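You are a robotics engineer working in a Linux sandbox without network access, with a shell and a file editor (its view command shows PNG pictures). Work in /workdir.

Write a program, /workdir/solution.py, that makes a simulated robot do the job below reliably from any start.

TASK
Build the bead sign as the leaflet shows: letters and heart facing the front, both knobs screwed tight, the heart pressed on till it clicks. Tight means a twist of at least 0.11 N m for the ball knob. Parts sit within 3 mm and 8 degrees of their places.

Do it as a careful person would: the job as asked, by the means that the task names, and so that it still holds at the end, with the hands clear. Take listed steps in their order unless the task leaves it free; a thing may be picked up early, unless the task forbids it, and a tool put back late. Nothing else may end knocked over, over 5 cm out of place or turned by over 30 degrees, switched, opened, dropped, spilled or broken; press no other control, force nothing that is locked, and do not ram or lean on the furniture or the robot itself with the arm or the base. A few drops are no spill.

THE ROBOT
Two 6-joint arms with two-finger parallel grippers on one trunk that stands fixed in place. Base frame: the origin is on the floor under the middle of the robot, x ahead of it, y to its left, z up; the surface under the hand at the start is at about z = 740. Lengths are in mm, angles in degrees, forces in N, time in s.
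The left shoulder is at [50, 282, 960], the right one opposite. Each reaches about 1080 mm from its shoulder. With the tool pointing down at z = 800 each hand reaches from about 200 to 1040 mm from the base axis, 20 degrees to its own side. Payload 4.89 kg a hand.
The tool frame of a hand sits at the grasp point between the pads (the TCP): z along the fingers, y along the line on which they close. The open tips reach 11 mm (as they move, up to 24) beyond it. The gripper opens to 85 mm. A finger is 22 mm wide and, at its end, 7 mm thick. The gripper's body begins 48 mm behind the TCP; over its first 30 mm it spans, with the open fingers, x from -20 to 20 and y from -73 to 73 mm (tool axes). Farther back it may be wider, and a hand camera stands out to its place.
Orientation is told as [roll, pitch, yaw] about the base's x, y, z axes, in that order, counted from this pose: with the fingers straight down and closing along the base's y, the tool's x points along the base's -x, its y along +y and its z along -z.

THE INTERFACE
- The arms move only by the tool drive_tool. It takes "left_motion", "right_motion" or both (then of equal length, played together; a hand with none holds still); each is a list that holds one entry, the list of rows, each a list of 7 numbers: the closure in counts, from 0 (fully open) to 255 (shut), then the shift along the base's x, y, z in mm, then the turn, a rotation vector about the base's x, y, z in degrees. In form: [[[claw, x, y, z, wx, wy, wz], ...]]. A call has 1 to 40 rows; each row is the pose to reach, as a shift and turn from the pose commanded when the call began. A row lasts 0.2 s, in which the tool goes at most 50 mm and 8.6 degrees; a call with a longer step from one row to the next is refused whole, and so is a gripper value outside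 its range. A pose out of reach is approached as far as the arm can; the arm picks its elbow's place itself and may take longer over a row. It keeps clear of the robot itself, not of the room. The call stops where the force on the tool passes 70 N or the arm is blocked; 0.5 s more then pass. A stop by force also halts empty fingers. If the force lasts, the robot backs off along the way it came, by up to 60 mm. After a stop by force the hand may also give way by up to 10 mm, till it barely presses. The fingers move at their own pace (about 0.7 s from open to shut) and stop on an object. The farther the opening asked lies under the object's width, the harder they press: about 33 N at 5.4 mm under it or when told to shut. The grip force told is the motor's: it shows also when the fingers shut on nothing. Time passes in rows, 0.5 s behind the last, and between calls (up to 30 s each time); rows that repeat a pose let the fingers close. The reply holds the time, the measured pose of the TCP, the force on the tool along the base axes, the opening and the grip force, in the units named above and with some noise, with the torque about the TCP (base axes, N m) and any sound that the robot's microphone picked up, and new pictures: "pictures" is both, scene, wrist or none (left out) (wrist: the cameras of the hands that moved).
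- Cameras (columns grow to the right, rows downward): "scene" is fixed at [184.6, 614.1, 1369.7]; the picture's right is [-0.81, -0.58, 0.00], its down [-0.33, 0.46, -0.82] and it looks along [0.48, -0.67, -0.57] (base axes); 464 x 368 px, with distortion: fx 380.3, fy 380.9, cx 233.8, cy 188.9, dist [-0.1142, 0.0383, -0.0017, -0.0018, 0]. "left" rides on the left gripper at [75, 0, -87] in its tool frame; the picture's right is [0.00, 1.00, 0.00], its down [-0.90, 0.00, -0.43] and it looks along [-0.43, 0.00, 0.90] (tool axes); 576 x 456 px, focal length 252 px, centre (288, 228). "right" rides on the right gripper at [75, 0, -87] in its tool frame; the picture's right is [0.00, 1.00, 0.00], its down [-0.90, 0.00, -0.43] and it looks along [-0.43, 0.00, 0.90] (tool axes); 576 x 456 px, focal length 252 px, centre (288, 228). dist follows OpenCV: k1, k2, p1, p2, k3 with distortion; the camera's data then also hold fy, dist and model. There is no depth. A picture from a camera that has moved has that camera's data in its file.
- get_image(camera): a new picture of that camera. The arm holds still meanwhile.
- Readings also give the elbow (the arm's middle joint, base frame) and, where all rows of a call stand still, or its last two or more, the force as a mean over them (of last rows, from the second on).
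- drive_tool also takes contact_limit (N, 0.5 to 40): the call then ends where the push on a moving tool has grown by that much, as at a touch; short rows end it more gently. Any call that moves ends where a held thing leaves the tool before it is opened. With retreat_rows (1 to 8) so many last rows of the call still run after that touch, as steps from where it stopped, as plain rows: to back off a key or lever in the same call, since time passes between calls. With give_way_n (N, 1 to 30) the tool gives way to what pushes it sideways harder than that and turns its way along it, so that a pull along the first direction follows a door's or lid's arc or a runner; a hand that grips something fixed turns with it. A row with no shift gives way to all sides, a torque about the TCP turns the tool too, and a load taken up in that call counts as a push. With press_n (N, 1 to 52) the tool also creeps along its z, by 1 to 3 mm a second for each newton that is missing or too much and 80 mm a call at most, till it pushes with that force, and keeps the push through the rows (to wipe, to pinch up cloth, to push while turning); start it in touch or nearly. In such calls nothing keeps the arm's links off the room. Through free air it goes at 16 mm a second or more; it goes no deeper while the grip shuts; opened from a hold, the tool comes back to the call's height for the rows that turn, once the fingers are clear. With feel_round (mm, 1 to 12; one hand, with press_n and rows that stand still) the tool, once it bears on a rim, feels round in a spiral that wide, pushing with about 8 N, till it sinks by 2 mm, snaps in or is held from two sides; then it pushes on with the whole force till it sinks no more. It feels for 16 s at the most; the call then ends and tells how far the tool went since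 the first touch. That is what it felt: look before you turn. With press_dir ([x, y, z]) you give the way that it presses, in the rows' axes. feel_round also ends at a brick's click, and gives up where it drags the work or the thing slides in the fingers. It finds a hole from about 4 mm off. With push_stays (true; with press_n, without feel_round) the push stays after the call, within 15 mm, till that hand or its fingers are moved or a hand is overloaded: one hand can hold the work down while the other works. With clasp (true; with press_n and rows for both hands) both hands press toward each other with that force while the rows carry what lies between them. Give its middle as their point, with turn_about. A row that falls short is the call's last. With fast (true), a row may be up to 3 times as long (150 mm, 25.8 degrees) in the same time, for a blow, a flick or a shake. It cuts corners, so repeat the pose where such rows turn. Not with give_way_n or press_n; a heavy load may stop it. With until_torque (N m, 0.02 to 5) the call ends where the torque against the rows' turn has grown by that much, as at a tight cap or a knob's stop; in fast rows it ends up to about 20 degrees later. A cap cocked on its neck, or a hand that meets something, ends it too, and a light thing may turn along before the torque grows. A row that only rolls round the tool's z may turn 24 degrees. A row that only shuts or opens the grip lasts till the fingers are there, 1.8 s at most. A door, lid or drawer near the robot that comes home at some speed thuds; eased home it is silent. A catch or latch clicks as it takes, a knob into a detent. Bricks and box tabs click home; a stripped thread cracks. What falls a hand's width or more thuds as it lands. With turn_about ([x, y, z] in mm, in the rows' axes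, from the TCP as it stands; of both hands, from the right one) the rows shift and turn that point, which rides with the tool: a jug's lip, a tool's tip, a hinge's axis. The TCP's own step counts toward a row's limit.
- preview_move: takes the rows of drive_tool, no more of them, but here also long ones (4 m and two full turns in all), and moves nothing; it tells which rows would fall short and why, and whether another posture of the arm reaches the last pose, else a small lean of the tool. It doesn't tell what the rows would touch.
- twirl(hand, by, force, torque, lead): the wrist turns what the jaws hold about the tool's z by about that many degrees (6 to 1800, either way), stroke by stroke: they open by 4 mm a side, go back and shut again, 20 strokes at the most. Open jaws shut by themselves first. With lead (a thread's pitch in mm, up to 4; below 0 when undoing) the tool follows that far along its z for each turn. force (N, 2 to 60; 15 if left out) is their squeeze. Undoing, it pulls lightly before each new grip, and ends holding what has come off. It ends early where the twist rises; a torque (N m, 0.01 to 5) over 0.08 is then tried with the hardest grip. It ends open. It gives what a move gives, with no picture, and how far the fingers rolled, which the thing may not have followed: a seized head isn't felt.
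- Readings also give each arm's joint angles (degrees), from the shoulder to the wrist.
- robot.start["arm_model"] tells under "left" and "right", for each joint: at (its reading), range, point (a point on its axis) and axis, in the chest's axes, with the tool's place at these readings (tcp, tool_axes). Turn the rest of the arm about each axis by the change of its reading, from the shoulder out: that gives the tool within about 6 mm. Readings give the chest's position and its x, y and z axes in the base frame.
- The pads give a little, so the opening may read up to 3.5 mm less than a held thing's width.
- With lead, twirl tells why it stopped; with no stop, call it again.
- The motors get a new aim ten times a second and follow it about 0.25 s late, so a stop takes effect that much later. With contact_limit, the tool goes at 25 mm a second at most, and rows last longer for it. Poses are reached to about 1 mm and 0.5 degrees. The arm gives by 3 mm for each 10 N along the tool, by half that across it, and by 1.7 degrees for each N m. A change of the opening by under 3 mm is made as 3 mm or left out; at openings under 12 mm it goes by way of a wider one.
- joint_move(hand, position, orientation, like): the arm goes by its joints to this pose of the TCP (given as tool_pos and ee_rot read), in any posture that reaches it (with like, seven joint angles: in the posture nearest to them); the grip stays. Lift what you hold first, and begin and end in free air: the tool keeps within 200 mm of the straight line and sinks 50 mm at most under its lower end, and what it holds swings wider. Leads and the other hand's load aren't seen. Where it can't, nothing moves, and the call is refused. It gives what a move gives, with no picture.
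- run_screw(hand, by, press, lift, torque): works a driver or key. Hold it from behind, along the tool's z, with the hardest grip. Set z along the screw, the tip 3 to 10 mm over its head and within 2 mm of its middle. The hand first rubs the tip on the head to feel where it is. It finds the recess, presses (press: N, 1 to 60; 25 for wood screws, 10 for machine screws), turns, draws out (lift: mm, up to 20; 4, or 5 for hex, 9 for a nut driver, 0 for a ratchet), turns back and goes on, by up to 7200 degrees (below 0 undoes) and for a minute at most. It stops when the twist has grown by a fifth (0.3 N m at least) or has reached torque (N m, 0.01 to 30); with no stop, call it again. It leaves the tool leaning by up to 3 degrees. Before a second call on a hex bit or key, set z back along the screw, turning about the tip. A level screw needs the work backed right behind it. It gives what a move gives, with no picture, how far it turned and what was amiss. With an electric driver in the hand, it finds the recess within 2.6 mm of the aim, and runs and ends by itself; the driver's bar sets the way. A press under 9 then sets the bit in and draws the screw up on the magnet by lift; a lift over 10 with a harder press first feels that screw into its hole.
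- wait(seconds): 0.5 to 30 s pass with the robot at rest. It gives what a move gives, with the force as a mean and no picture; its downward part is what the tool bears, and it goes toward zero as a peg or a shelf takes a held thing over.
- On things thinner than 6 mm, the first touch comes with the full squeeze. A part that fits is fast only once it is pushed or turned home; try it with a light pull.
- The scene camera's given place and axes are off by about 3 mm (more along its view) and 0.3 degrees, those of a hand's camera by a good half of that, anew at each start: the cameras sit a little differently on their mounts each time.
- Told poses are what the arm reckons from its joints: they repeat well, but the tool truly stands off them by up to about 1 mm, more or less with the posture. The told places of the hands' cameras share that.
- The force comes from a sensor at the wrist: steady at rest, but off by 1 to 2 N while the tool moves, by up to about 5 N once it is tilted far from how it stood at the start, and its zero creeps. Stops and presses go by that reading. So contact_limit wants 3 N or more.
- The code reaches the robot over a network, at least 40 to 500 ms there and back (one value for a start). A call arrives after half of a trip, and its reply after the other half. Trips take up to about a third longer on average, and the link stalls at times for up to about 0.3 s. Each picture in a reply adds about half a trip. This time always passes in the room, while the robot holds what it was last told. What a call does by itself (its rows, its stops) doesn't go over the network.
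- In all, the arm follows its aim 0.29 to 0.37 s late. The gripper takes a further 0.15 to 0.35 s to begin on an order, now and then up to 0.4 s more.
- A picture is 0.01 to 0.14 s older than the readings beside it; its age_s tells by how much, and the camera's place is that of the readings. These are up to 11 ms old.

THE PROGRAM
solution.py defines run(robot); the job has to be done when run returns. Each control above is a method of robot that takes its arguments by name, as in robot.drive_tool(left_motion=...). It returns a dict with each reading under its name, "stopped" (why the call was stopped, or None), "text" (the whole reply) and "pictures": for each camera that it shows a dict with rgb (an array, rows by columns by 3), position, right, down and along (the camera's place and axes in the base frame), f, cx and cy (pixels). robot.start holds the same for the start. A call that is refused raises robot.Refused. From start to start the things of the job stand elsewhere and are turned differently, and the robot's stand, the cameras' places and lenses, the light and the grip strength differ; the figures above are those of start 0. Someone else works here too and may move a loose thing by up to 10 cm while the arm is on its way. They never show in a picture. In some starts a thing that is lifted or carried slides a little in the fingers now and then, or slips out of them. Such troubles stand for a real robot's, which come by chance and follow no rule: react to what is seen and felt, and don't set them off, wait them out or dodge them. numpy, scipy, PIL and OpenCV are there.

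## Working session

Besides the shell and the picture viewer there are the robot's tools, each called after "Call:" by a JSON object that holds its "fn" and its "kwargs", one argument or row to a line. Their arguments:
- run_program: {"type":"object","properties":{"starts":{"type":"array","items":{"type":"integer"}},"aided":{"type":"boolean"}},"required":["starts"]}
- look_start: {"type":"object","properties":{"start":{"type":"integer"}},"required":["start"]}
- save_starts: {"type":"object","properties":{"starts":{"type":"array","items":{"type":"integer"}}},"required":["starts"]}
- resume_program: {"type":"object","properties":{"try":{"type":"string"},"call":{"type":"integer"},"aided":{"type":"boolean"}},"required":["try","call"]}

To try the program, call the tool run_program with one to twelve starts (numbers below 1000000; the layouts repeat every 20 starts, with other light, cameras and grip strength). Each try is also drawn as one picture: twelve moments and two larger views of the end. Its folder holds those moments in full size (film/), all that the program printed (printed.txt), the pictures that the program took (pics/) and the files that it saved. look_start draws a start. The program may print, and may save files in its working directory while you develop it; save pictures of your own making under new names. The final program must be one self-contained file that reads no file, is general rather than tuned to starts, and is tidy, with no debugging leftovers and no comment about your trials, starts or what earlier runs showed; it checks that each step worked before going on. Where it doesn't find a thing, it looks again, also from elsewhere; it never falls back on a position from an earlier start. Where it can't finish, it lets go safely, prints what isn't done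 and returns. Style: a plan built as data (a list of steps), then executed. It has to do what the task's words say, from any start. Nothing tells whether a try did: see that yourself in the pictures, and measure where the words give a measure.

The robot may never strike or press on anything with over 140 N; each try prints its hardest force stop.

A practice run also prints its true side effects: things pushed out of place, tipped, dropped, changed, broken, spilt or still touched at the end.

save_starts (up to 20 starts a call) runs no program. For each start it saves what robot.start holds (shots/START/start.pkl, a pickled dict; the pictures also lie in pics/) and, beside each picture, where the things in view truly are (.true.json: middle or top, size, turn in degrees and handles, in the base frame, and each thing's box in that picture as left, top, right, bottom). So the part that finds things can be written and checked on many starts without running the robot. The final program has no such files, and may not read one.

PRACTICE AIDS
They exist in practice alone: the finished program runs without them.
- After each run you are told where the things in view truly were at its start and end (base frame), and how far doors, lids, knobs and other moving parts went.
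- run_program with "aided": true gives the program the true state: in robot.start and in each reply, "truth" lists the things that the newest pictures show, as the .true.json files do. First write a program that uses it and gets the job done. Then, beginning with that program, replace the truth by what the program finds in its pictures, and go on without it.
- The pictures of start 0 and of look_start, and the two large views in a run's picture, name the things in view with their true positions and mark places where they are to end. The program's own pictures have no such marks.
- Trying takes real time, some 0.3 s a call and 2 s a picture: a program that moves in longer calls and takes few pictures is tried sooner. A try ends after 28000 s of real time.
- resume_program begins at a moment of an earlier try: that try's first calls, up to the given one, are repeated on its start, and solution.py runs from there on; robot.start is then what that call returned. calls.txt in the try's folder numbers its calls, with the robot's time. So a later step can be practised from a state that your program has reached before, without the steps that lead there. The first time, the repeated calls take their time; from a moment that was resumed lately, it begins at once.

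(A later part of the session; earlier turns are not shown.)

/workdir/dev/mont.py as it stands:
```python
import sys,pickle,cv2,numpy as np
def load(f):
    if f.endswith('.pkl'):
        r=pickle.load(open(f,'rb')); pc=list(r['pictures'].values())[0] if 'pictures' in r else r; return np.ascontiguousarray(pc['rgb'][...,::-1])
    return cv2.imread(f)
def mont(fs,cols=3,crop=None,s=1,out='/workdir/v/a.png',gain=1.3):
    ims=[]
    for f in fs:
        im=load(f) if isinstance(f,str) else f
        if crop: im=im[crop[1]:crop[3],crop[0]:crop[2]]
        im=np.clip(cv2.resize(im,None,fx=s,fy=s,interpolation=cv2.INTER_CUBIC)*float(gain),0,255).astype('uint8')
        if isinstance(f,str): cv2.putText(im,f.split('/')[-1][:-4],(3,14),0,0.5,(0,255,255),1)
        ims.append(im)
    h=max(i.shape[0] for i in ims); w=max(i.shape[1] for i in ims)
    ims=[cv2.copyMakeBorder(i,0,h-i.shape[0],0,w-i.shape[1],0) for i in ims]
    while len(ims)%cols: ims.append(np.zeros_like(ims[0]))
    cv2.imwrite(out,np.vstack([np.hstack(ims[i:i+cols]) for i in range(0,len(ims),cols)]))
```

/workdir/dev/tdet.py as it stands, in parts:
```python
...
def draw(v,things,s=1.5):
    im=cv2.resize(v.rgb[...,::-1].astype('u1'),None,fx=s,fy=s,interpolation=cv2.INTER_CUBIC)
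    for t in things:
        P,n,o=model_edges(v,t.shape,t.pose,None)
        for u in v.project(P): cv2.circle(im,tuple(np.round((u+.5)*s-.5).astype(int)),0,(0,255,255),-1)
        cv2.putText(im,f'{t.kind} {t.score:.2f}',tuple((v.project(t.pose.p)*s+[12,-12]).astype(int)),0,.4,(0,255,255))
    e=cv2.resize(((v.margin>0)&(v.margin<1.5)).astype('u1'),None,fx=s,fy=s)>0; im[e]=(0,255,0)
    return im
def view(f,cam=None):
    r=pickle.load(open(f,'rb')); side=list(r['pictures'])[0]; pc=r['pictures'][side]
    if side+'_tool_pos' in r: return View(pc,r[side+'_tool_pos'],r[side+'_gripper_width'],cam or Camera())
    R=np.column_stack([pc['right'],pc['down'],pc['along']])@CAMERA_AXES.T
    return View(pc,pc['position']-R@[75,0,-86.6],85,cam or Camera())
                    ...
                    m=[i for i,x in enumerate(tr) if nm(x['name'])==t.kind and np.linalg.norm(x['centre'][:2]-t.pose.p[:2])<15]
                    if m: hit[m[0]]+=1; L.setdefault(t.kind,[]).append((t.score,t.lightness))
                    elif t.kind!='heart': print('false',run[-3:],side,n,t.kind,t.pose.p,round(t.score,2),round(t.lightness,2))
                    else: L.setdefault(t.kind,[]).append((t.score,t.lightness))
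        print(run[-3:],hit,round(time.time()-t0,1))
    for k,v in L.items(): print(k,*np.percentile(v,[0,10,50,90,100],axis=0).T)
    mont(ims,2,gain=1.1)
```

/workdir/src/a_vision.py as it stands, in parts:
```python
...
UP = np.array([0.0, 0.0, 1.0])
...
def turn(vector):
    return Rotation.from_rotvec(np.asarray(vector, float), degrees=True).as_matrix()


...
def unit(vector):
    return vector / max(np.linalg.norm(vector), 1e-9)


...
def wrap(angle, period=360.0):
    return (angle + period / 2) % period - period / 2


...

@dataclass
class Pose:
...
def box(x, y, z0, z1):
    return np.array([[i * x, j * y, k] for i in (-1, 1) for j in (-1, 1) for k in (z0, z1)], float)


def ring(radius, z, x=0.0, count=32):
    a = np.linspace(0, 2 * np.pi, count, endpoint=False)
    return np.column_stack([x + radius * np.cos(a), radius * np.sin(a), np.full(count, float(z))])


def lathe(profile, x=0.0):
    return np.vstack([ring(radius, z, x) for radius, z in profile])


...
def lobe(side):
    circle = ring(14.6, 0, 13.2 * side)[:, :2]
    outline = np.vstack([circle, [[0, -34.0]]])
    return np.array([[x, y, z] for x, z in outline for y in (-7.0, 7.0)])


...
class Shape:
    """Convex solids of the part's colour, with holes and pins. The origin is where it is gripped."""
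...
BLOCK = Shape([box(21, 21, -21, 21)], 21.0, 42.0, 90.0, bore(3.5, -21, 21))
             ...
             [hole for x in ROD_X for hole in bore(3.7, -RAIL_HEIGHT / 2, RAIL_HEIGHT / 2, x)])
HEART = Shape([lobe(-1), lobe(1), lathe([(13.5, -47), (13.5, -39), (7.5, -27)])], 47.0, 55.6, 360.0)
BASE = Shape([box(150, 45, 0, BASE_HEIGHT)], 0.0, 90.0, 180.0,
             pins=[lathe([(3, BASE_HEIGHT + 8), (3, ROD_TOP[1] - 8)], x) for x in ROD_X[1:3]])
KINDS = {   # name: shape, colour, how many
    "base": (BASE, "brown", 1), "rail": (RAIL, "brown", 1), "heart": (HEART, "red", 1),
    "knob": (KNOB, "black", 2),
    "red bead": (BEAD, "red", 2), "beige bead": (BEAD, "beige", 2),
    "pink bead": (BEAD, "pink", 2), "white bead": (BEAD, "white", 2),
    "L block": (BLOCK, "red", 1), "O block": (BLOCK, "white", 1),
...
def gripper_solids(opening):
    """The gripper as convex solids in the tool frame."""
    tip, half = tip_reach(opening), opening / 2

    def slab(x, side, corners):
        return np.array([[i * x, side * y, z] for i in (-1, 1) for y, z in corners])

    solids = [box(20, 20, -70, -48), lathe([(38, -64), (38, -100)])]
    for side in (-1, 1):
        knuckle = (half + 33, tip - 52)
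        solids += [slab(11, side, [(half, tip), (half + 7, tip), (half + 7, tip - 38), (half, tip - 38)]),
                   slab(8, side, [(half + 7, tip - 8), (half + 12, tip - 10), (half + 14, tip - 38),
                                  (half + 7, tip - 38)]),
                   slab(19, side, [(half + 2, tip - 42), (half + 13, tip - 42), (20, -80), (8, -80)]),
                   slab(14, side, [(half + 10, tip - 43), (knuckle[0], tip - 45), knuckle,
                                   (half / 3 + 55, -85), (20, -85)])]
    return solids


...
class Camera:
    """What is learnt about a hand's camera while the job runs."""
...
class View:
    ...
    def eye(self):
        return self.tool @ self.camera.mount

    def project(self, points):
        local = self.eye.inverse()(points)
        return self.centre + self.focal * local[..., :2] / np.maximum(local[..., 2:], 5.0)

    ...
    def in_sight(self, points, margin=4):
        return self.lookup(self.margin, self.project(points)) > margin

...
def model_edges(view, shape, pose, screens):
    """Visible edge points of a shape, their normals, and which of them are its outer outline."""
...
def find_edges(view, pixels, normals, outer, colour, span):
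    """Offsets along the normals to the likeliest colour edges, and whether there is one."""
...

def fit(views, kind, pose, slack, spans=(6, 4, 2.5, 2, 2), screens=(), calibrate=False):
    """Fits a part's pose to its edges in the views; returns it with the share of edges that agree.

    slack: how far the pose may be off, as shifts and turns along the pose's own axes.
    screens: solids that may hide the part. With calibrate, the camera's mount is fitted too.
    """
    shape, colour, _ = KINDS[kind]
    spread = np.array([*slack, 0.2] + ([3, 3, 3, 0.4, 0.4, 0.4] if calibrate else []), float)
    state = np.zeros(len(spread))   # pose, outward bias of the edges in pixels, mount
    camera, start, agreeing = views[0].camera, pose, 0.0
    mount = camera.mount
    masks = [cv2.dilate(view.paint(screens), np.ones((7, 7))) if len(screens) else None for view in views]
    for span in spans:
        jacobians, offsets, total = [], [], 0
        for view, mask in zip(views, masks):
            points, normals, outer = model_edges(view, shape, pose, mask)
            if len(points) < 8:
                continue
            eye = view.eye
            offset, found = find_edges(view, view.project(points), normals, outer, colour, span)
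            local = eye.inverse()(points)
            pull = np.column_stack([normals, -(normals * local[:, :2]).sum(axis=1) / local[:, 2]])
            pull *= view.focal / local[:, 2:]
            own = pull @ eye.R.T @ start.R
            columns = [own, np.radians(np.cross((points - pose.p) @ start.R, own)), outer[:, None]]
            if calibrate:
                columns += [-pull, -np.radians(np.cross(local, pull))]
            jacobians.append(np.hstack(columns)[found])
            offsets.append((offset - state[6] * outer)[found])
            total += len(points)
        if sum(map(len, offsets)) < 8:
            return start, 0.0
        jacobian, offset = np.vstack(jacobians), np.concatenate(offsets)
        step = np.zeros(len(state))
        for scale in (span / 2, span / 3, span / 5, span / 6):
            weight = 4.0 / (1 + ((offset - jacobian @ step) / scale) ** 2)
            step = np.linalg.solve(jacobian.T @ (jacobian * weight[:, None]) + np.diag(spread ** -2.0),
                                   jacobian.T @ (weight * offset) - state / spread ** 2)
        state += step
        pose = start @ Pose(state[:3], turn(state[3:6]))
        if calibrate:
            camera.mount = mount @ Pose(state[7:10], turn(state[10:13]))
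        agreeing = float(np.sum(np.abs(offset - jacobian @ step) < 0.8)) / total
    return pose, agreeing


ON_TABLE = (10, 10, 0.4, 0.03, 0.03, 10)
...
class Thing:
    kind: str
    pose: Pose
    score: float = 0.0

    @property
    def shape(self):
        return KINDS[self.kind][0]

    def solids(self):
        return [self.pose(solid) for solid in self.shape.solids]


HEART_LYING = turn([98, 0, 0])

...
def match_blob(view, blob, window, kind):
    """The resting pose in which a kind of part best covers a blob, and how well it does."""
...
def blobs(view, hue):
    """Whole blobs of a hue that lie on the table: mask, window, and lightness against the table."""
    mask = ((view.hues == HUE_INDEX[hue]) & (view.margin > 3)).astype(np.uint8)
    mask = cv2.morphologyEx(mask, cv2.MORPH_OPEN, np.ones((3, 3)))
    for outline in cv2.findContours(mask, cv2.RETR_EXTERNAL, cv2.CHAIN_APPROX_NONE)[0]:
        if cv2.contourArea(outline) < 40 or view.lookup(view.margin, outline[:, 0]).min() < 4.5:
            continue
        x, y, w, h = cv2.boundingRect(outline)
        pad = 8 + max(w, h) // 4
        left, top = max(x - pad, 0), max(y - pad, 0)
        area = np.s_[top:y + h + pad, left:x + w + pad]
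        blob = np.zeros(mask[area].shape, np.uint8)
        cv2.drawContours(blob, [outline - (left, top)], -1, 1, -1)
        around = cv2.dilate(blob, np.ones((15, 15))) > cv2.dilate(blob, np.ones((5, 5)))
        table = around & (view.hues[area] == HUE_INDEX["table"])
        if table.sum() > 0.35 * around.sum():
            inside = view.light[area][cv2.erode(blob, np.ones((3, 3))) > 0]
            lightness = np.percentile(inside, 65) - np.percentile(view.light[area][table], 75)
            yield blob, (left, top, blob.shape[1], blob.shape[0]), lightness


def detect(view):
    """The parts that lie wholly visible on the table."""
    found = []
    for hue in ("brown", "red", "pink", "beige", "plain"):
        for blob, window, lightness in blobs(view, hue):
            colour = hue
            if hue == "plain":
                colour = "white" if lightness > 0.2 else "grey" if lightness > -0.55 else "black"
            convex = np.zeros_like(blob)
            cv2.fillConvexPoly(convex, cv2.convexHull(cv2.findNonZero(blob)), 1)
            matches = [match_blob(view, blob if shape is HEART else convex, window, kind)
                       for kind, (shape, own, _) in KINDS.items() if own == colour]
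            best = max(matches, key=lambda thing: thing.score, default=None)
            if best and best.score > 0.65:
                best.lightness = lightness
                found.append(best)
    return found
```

View /workdir/v/a.png

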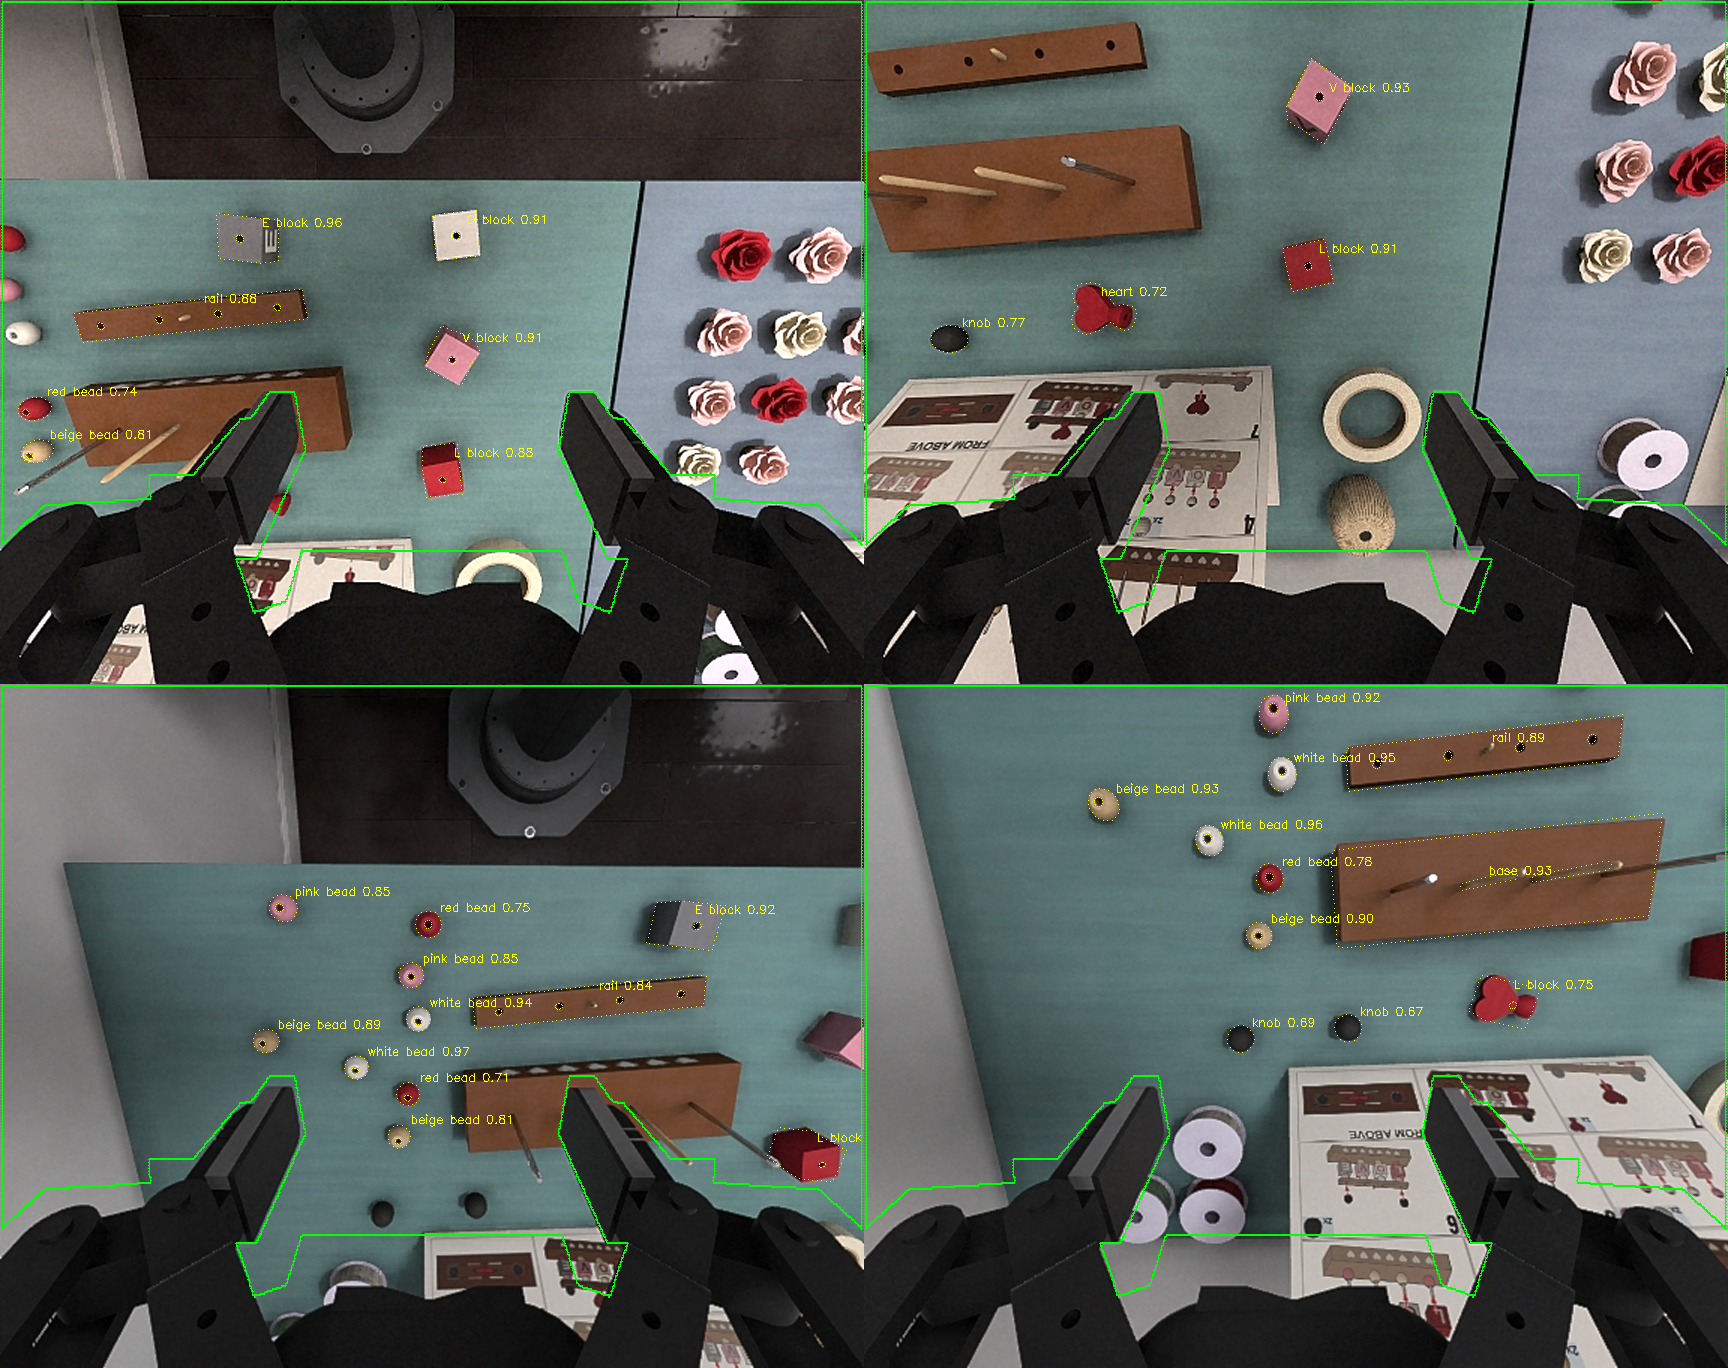

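```bash
cd /workdir; cat > dev/heartfit.py <<'E'
from tdet import *
import a_vision as A
from scipy.optimize import least_squares
cam=Camera(); d='/workdir/runs/004_start0/'
vb=[view(d+n+'.pkl',cam) for n in('rod1','base0','heart2','heart1')]
V=[view(d+f'heart{i}.pkl',cam) for i in range(3)]
def shape(q):
    r,x,tip,th,r0,z0,r1,z1,r2,z2=q
    L=[np.array([[a,y,b] for a,b in np.vstack([ring(r,0,x*s)[:,:2],[[0,tip]]]) for y in(-th,th)]) for s in(-1,1)]
    return Shape(L+[lathe([(r0,z0),(r1,z1),(r2,z2)])],-z0,2*(r+x),360.)
q=np.array([13.5,12,-32,7,13,-42,13,-35,7,-25.]); 
def setq(q): s=shape(q); A.KINDS['heart']=(s,'red',1); return s
s=setq(q); A.HEART=s
pose=[t for t in detect(V[0]) if t.kind=='heart'][0].pose
for span in (8,6,4,3,2,2,2):
    s=setq(q); pose,ag=fit(V,'heart',pose,(10,10,10,10,10,10),spans=(span,span),calibrate=False)
    J=[];E=[]
    for v in V:
        P,n,o=model_edges(v,s,pose,None); uv=v.project(P); off,ok=find_edges(v,uv,n,o,'red',span)
        # support-function derivative
        def sup(s):
            return np.stack([(v.project(pose(sol))@n.T).max(0) for sol in s.solids])
        S0=sup(s); k=np.abs(S0-(uv*n).sum(1)).argmin(0); r=np.arange(len(k))
        J.append(np.stack([(sup(shape(q+np.eye(10)[i]*.01))-S0)[k,r]/.01 for i in range(10)],1)[ok]); E.append(off[ok])
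    J=np.vstack(J);E=np.concatenate(E); w=1/(1+(E/(span/4))**2)
    q=q+np.linalg.solve(J.T@(J*w[:,None])+np.eye(10)*.5,J.T@(w*E))
    print(q,round(ag,2),pose.p,round(pose.tilt,1),np.median(abs(E)).round(2), (pose(s.points)[:,2].min()).round(1))
s=setq(q)
mont([draw(v,[Thing('heart',pose)],3)[180:690,564:1164] for v in V],3,gain=1.2)
E
python3 dev/heartfit.py
```

```text
[ 14.01  12.1  -32.63   6.53  13.22 -42.68  13.02 -33.88   6.89 -25.07] 0.67 [759.99 160.63 745.26] 98.0 0.96 735.6
[ 14.18  12.09 -32.79   6.17  13.36 -42.81  12.93 -33.58   6.92 -25.04] 0.78 [760.04 160.5  745.19] 98.4 0.37 736.3
[ 14.27  12.07 -32.83   5.97  13.42 -42.87  12.92 -33.68   7.04 -24.96] 0.87 [760.05 160.47 745.13] 98.6 0.29 736.8
[ 14.32  12.06 -32.79   5.88  13.44 -42.89  12.93 -33.79   7.14 -24.9 ] 0.89 [760.06 160.45 745.11] 98.7 0.28 737.0
[ 14.33  12.05 -32.81   5.85  13.45 -42.9   12.95 -33.95   7.23 -24.84] 0.89 [760.05 160.45 745.09] 98.7 0.27 737.1
[ 14.34  12.05 -32.83   5.83  13.45 -42.92  12.98 -34.05   7.29 -24.79] 0.89 [760.05 160.45 745.1 ] 98.7 0.26 737.1
[ 14.35  12.05 -32.81   5.82  13.45 -42.92  13.   -34.14   7.35 -24.76] 0.89 [760.06 160.45 745.11] 98.7 0.26 737.2
```

View /workdir/v/a.png

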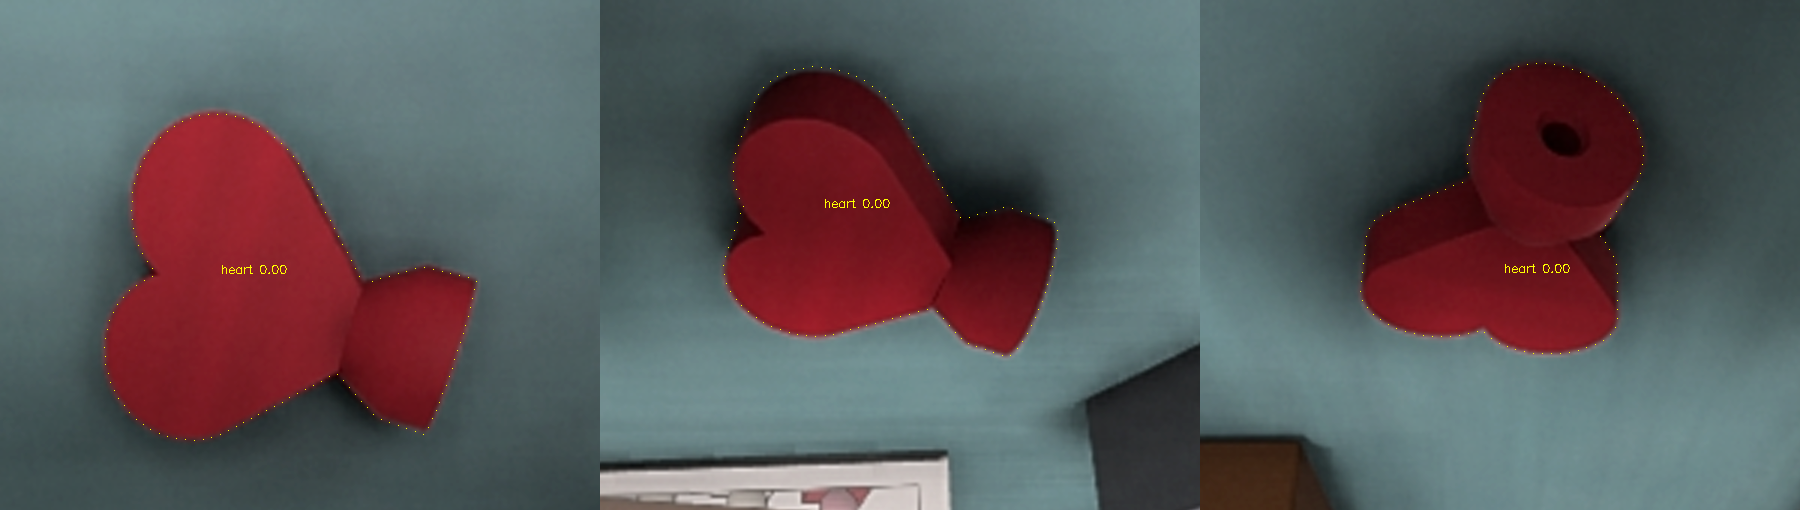

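```bash
cd /workdir; df -h . | tail -1; python3 - <<'E'
s=open('src/a_vision.py').read()
s=s.replace('''    circle = ring(14.6, 0, 13.2 * side)[:, :2]
    outline = np.vstack([circle, [[0, -34.0]]])
    return np.array([[x, y, z] for x, z in outline for y in (-7.0, 7.0)])''','''    outline = np.vstack([ring(14.0, 0, 11.8 * side)[:, :2], [[0, -32.2]]])
    return np.array([[x, y, z] for y, z in outline for x in (-6.0, 6.0)])''')
s=s.replace("lathe([(13.5, -47), (13.5, -39), (7.5, -27)])], 47.0, 55.6, 360.0)","lathe([(13.0, -42), (12.7, -33.5), (7.2, -24.3)])], 42.0, 51.6, 360.0,\n              [(ring(3.6, -42, 0, 16), -UP)])")
s=s.replace("HEART_LYING = turn([98, 0, 0])","HEART_LYING = turn([0, 98.5, 0])")
s=s.replace("solids = [box(20, 20, -70, -48), lathe([(38, -64), (38, -100)])]","solids = [box(20, 20, -70, -52), lathe([(38, -66), (38, -100)])]")
s=s.replace("screens=(), calibrate=False):","screens=(), axes=None, calibrate=False):")
s=s.replace("as shifts and turns along the pose's own axes.","as shifts and turns along the axes (else the base frame's).")
s=s.replace("    mount = camera.mount\n","    mount, axes = camera.mount, np.eye(3) if axes is None else axes\n")
s=s.replace("own = pull @ eye.R.T @ start.R","own = pull @ eye.R.T @ axes").replace("(points - pose.p) @ start.R","(points - pose.p) @ axes")
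s=s.replace("pose = start @ Pose(state[:3], turn(state[3:6]))","pose = Pose(start.p + axes @ state[:3], turn(axes @ state[3:6]) @ start.R)")
s=s.replace('''            yield blob, (left, top''','''            if lightness < -0.3:    # blur lets the brighter table eat into a dark part's hue
                rgb = view.rgb[area]
                own, other = np.median(rgb[blob > 0], axis=0), np.median(rgb[table], axis=0)
                nearer = np.linalg.norm(rgb - own, axis=2) < np.linalg.norm(rgb - other, axis=2)
                blob = blob | (cv2.dilate(blob, np.ones((3, 3))) & nearer)
            yield blob, (left, top''')
s=s.replace('''    score: float = 0.0

''','''    score: float = 0.0
    read: bool = False      # whether its front is known

''')
a=s.index("def detect(view)")
s=s[:a]+'''def detect(view):
    """The parts that lie wholly visible on the table."""
    found = []
    for hue in ("brown", "red", "pink", "beige", "plain"):
        for blob, window, lightness in blobs(view, hue):
            colour = hue
            if hue == "plain":
                colour = "white" if lightness > 0.2 else "grey" if lightness > -0.55 else "black"
            convex = np.zeros_like(blob)
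            cv2.fillConvexPoly(convex, cv2.convexHull(cv2.findNonZero(blob)), 1)
            matches = [match_blob(view, blob if shape is HEART else convex, window, kind)
                       for kind, (shape, own, _) in KINDS.items() if own == colour]
            matches = [thing for thing in matches if thing.score > 0.65]
            for thing in matches:
                thing.pose, agreeing = fit([view], thing.kind, thing.pose, ON_TABLE, (5, 3, 2, 2))
                thing.score = (thing.score + agreeing) / 2
            best = max(matches, key=lambda thing: thing.score, default=None)
            if best and best.score > 0.62:
                found.append(best)
    return found


# ---------------------------------------------------------------- telling the front

STROKES = {
    "L": [[(-6, 11), (-6, -11), (8, -11)]],
    "O": [[(10.5 * math.cos(a), 11.5 * math.sin(a)) for a in np.linspace(0, 2 * np.pi, 24)]],
    "V": [[(-9, 11), (0, -11), (9, 11)]],
    "E": [[(8, 11), (-7, 11), (-7, -11), (8, -11)], [(-7, 0), (7, 0)]],
}


def likeness(view, pose, face, pattern):
    """How well a pattern shows on a face that looks along the pose's -y; None if it can't be seen."""
    middle = pose(face.reshape(-1, 3).mean(axis=0))
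    if -pose.R[:, 1] @ unit(view.eye.p - middle) < 0.25 or view.in_sight(pose(face)).mean() < 0.97:
        return None
    colours = view.colours(view.project(pose(face))).reshape(-1, 3)
    colours = colours - colours.mean(axis=0)
    pattern = cv2.GaussianBlur(pattern.astype(np.float32), (0, 0), 1.5).ravel()
    pattern = unit(pattern - pattern.mean())
    return float(np.linalg.norm(pattern @ colours) / math.sqrt((colours ** 2).sum() + 50 * len(colours)))


def face_grid(half_width, y, z0, z1):
    x, z = np.meshgrid(np.arange(-half_width, half_width + 1), np.arange(z0, z1 + 1))
    return np.dstack([x, np.full(x.shape, y), z]).astype(float)


def read_front(view, thing):
    """Turns a block's or the base's pose so that its letter or its hearts face -y, if they show."""
    if thing.shape is BASE:
        face = face_grid(125, -45, 8, 28)
        pattern = (np.abs(face[..., 0]) < 110) & (np.hypot(wrap(face[..., 0], 33), face[..., 2] - 18) < 8)
        turns = [turn([0, 0, yaw]) for yaw in (0, 180)]
    else:
        face = face_grid(17, -21, -17, 17)
        pattern = np.zeros(face.shape[:2], np.uint8)
        for stroke in STROKES[thing.kind[0]]:
            cv2.polylines(pattern, [np.round(np.array(stroke) + 17).astype(np.int32)], False, 1, 4)
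        turns = [turn([0, 0, yaw]) for yaw in (0, 90, 180, 270)]
    poses = [Pose(thing.pose.p, thing.pose.R @ R) for R in turns]
    scores = [likeness(view, pose, face, pattern) or 0.0 for pose in poses]
    if max(scores) > 0.6:
        thing.pose, thing.read = poses[int(np.argmax(scores))], True
    return scores
'''
open('src/a_vision.py','w').write(s)
s=open('dev/tdet.py').read()
s=s.replace("(t.score,t.lightness)","(t.score,np.linalg.norm(tr[m[0]]['centre'][:2]-t.pose.p[:2]) if m else 0)").replace(",round(t.lightness,2)","")
s=s.replace("                    if m: hit","""                    if m and t.shape in(BLOCK,BASE):
                        y0=t.pose.yaw; sc=read_front(v,t); per=t.shape.period; k=int(round((tr[m[0]]['yaw']-y0)/per))%len(sc)
                        if sc[k]: L.setdefault('front '+t.kind,[]).append((sc[k],wrap(y0-tr[m[0]]['yaw'],per)))
                        L.setdefault('blank '+t.kind,[]).append((max(x for i,x in enumerate(sc) if i!=k),0))
                    if m: hit""").replace("print(k,*np","print(k,len(v),*np")
open('dev/tdet.py','w').write(s)
E
sed -i 's/^@dataclass$/@dataclass(eq=False)/' src/a_vision.py; python3 dev/tdet.py
```

```text
/dev/vda        252G  1.7G   80G   2% /
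t11 [ 7  9  1 10  8  7  7  6  3  1  6  4  2  2  6  5] 1.8
t13 [5 7 3 7 6 3 8 3 8 2 7 3 2 1 3 1] 1.8
t17 [3 8 3 8 6 2 8 7 5 3 2 2 4 2 7 2] 1.4
t19 [ 8 10  5 11  9  3  7  7  7  2  8  5  2  5  8  3] 1.5
rt2 [ 5  7  2 10  9  5  8  6  7  1  1  2  2  4  4  7] 1.9
rt3 [ 7  7  2  7  6  6 11  9  4  2  3  9  7  1  5  5] 2.6
rt7 [6 3 3 8 9 2 8 6 5 8 1 4 4 8 6 3] 2.9
rt8 [7 5 3 7 3 1 6 7 3 7 2 3 2 4 7 2] 2.2
red bead 112 [0.82 0.87 0.95 0.97 0.98] [0.07 0.93 1.98 3.87 6.82]
pink bead 71 [0.7  0.75 0.84 0.9  0.95] [0.33 0.87 2.15 4.57 9.57]
beige bead 90 [0.71 0.78 0.87 0.93 0.96] [0.02 0.91 2.02 4.24 8.56]
blank O block 30 [0.   0.   0.06 0.1  0.15] [0. 0. 0. 0. 0.]
O block 30 [0.83 0.86 0.93 0.95 0.98] [0.64 1.09 2.22 5.68 7.01]
white bead 114 [0.79 0.86 0.93 0.96 0.98] [0.26 0.72 2.   5.07 9.82]
blank E block 25 [0.   0.   0.01 0.14 0.19] [0. 0. 0. 0. 0.]
E block 25 [0.81 0.87 0.92 0.96 0.96] [0.96 1.21 2.12 3.68 6.52]
blank base 48 [0. 0. 0. 0. 0.] [0. 0. 0. 0. 0.]
base 48 [0.8  0.85 0.92 0.95 0.97] [0.06 0.81 1.89 3.74 4.28]
blank L block 26 [0.   0.   0.12 0.16 0.18] [0. 0. 0. 0. 0.]
L block 26 [0.87 0.93 0.97 0.98 0.98] [0.78 1.1  3.04 4.15 5.19]
blank V block 32 [0.   0.   0.07 0.15 0.2 ] [0. 0. 0. 0. 0.]
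V block 32 [0.8  0.86 0.92 0.96 0.97] [0.14 0.85 2.16 4.24 6.86]
knob 74 [0.83 0.9  0.93 0.97 0.99] [0.11 0.88 2.32 4.88 8.67]
heart 51 [0.83 0.87 0.93 0.96 0.97] [0. 0. 0. 0. 0.]
front O block 8 [0.53 0.62 0.69 0.79 0.79] [-0.18 -0.13  0.23  0.57  0.88]
rail 27 [0.79 0.85 0.92 0.98 0.99] [ 0.28  1.02  2.3   4.41 10.41]
front V block 6 [0.65 0.66 0.69 0.71 0.72] [-0.05 -0.02  0.15  0.4   0.57]
front E block 7 [0.83 0.84 0.87 0.89 0.89] [-0.55 -0.39 -0.12  0.57  0.72]
front L block 2 [0.51 0.54 0.68 0.82 0.85] [-0.06 -0.06 -0.04 -0.02 -0.02]
```

```bash
cd /workdir; ls; wc src/*; cat dev/lib0.py
```

```text
dev
pics
runs
shots
solution.py
src
start0
v
  507  2753 22328 src/a_vision.py
import numpy as np, cv2, pickle, math
from scipy.spatial.transform import Rotation as Rot
R0=np.diag([-1.,1,-1])
def rot(roll=0,pitch=0,yaw=0): return Rot.from_euler('xyz',[roll,pitch,yaw],degrees=True).as_matrix()@R0
class Arm:
    def __init__(s,robot,side):
        s.r=robot; s.side=side; s.claw=0; s.take(robot.start)
    def take(s,rep):
        s.rep=rep; s.p=np.array(rep[s.side+'_tool_pos'],float); s.R=rot(*rep[s.side+'_ee_rot'])
        s.f=np.array(rep[s.side+'_contact_force']); s.t=np.array(rep[s.side+'_ft_torque']); s.w=rep[s.side+'_gripper_width']
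        return rep
    def go(s,p=None,R=None,claw=None,step=40,hold=1,**kw):
        p=s.p if p is None else np.array(p,float); R=s.R if R is None else R
        if claw is not None: s.claw=claw
        d=p-s.p; w=Rot.from_matrix(R@s.R.T).as_rotvec(degrees=True)
        n=max(1,int(math.ceil(max(np.linalg.norm(d)/step,np.linalg.norm(w)/8))))
        rows=[[s.claw,*(d*k/n),*(w*k/n)] for k in range(1,n+1)]; rows+= [rows[-1]]*hold
        rows=[[float(v) for v in r] for r in rows]
        return s.take(s.r.drive_tool(**{s.side+'_motion':[rows]},**kw))
    def pic(s,name=None):
        rep=s.r.get_image(camera=s.side); s.take(rep) if s.side+'_tool_pos' in rep else None
        pc=rep['pictures'][s.side]
        if name: pickle.dump(rep,open(name+'.pkl','wb'))
        return pc
def ray(pc,u,v):
    d=np.array(pc['along'])+np.array(pc['right'])*(u-pc['cx'])/pc['f']+np.array(pc['down'])*(v-pc['cy'])/pc['f']; return d/np.linalg.norm(d)
def onz(pc,u,v,z):
    d=ray(pc,u,v); o=np.array(pc['position']); return o+d*(z-o[2])/d[2]
def proj(pc,P):
    d=np.array(P,float)-pc['position']; z=d@np.array(pc['along'])
    return np.stack([pc['cx']+pc['f']*(d@np.array(pc['right']))/z,pc['cy']+pc['f']*(d@np.array(pc['down']))/z],-1)
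```

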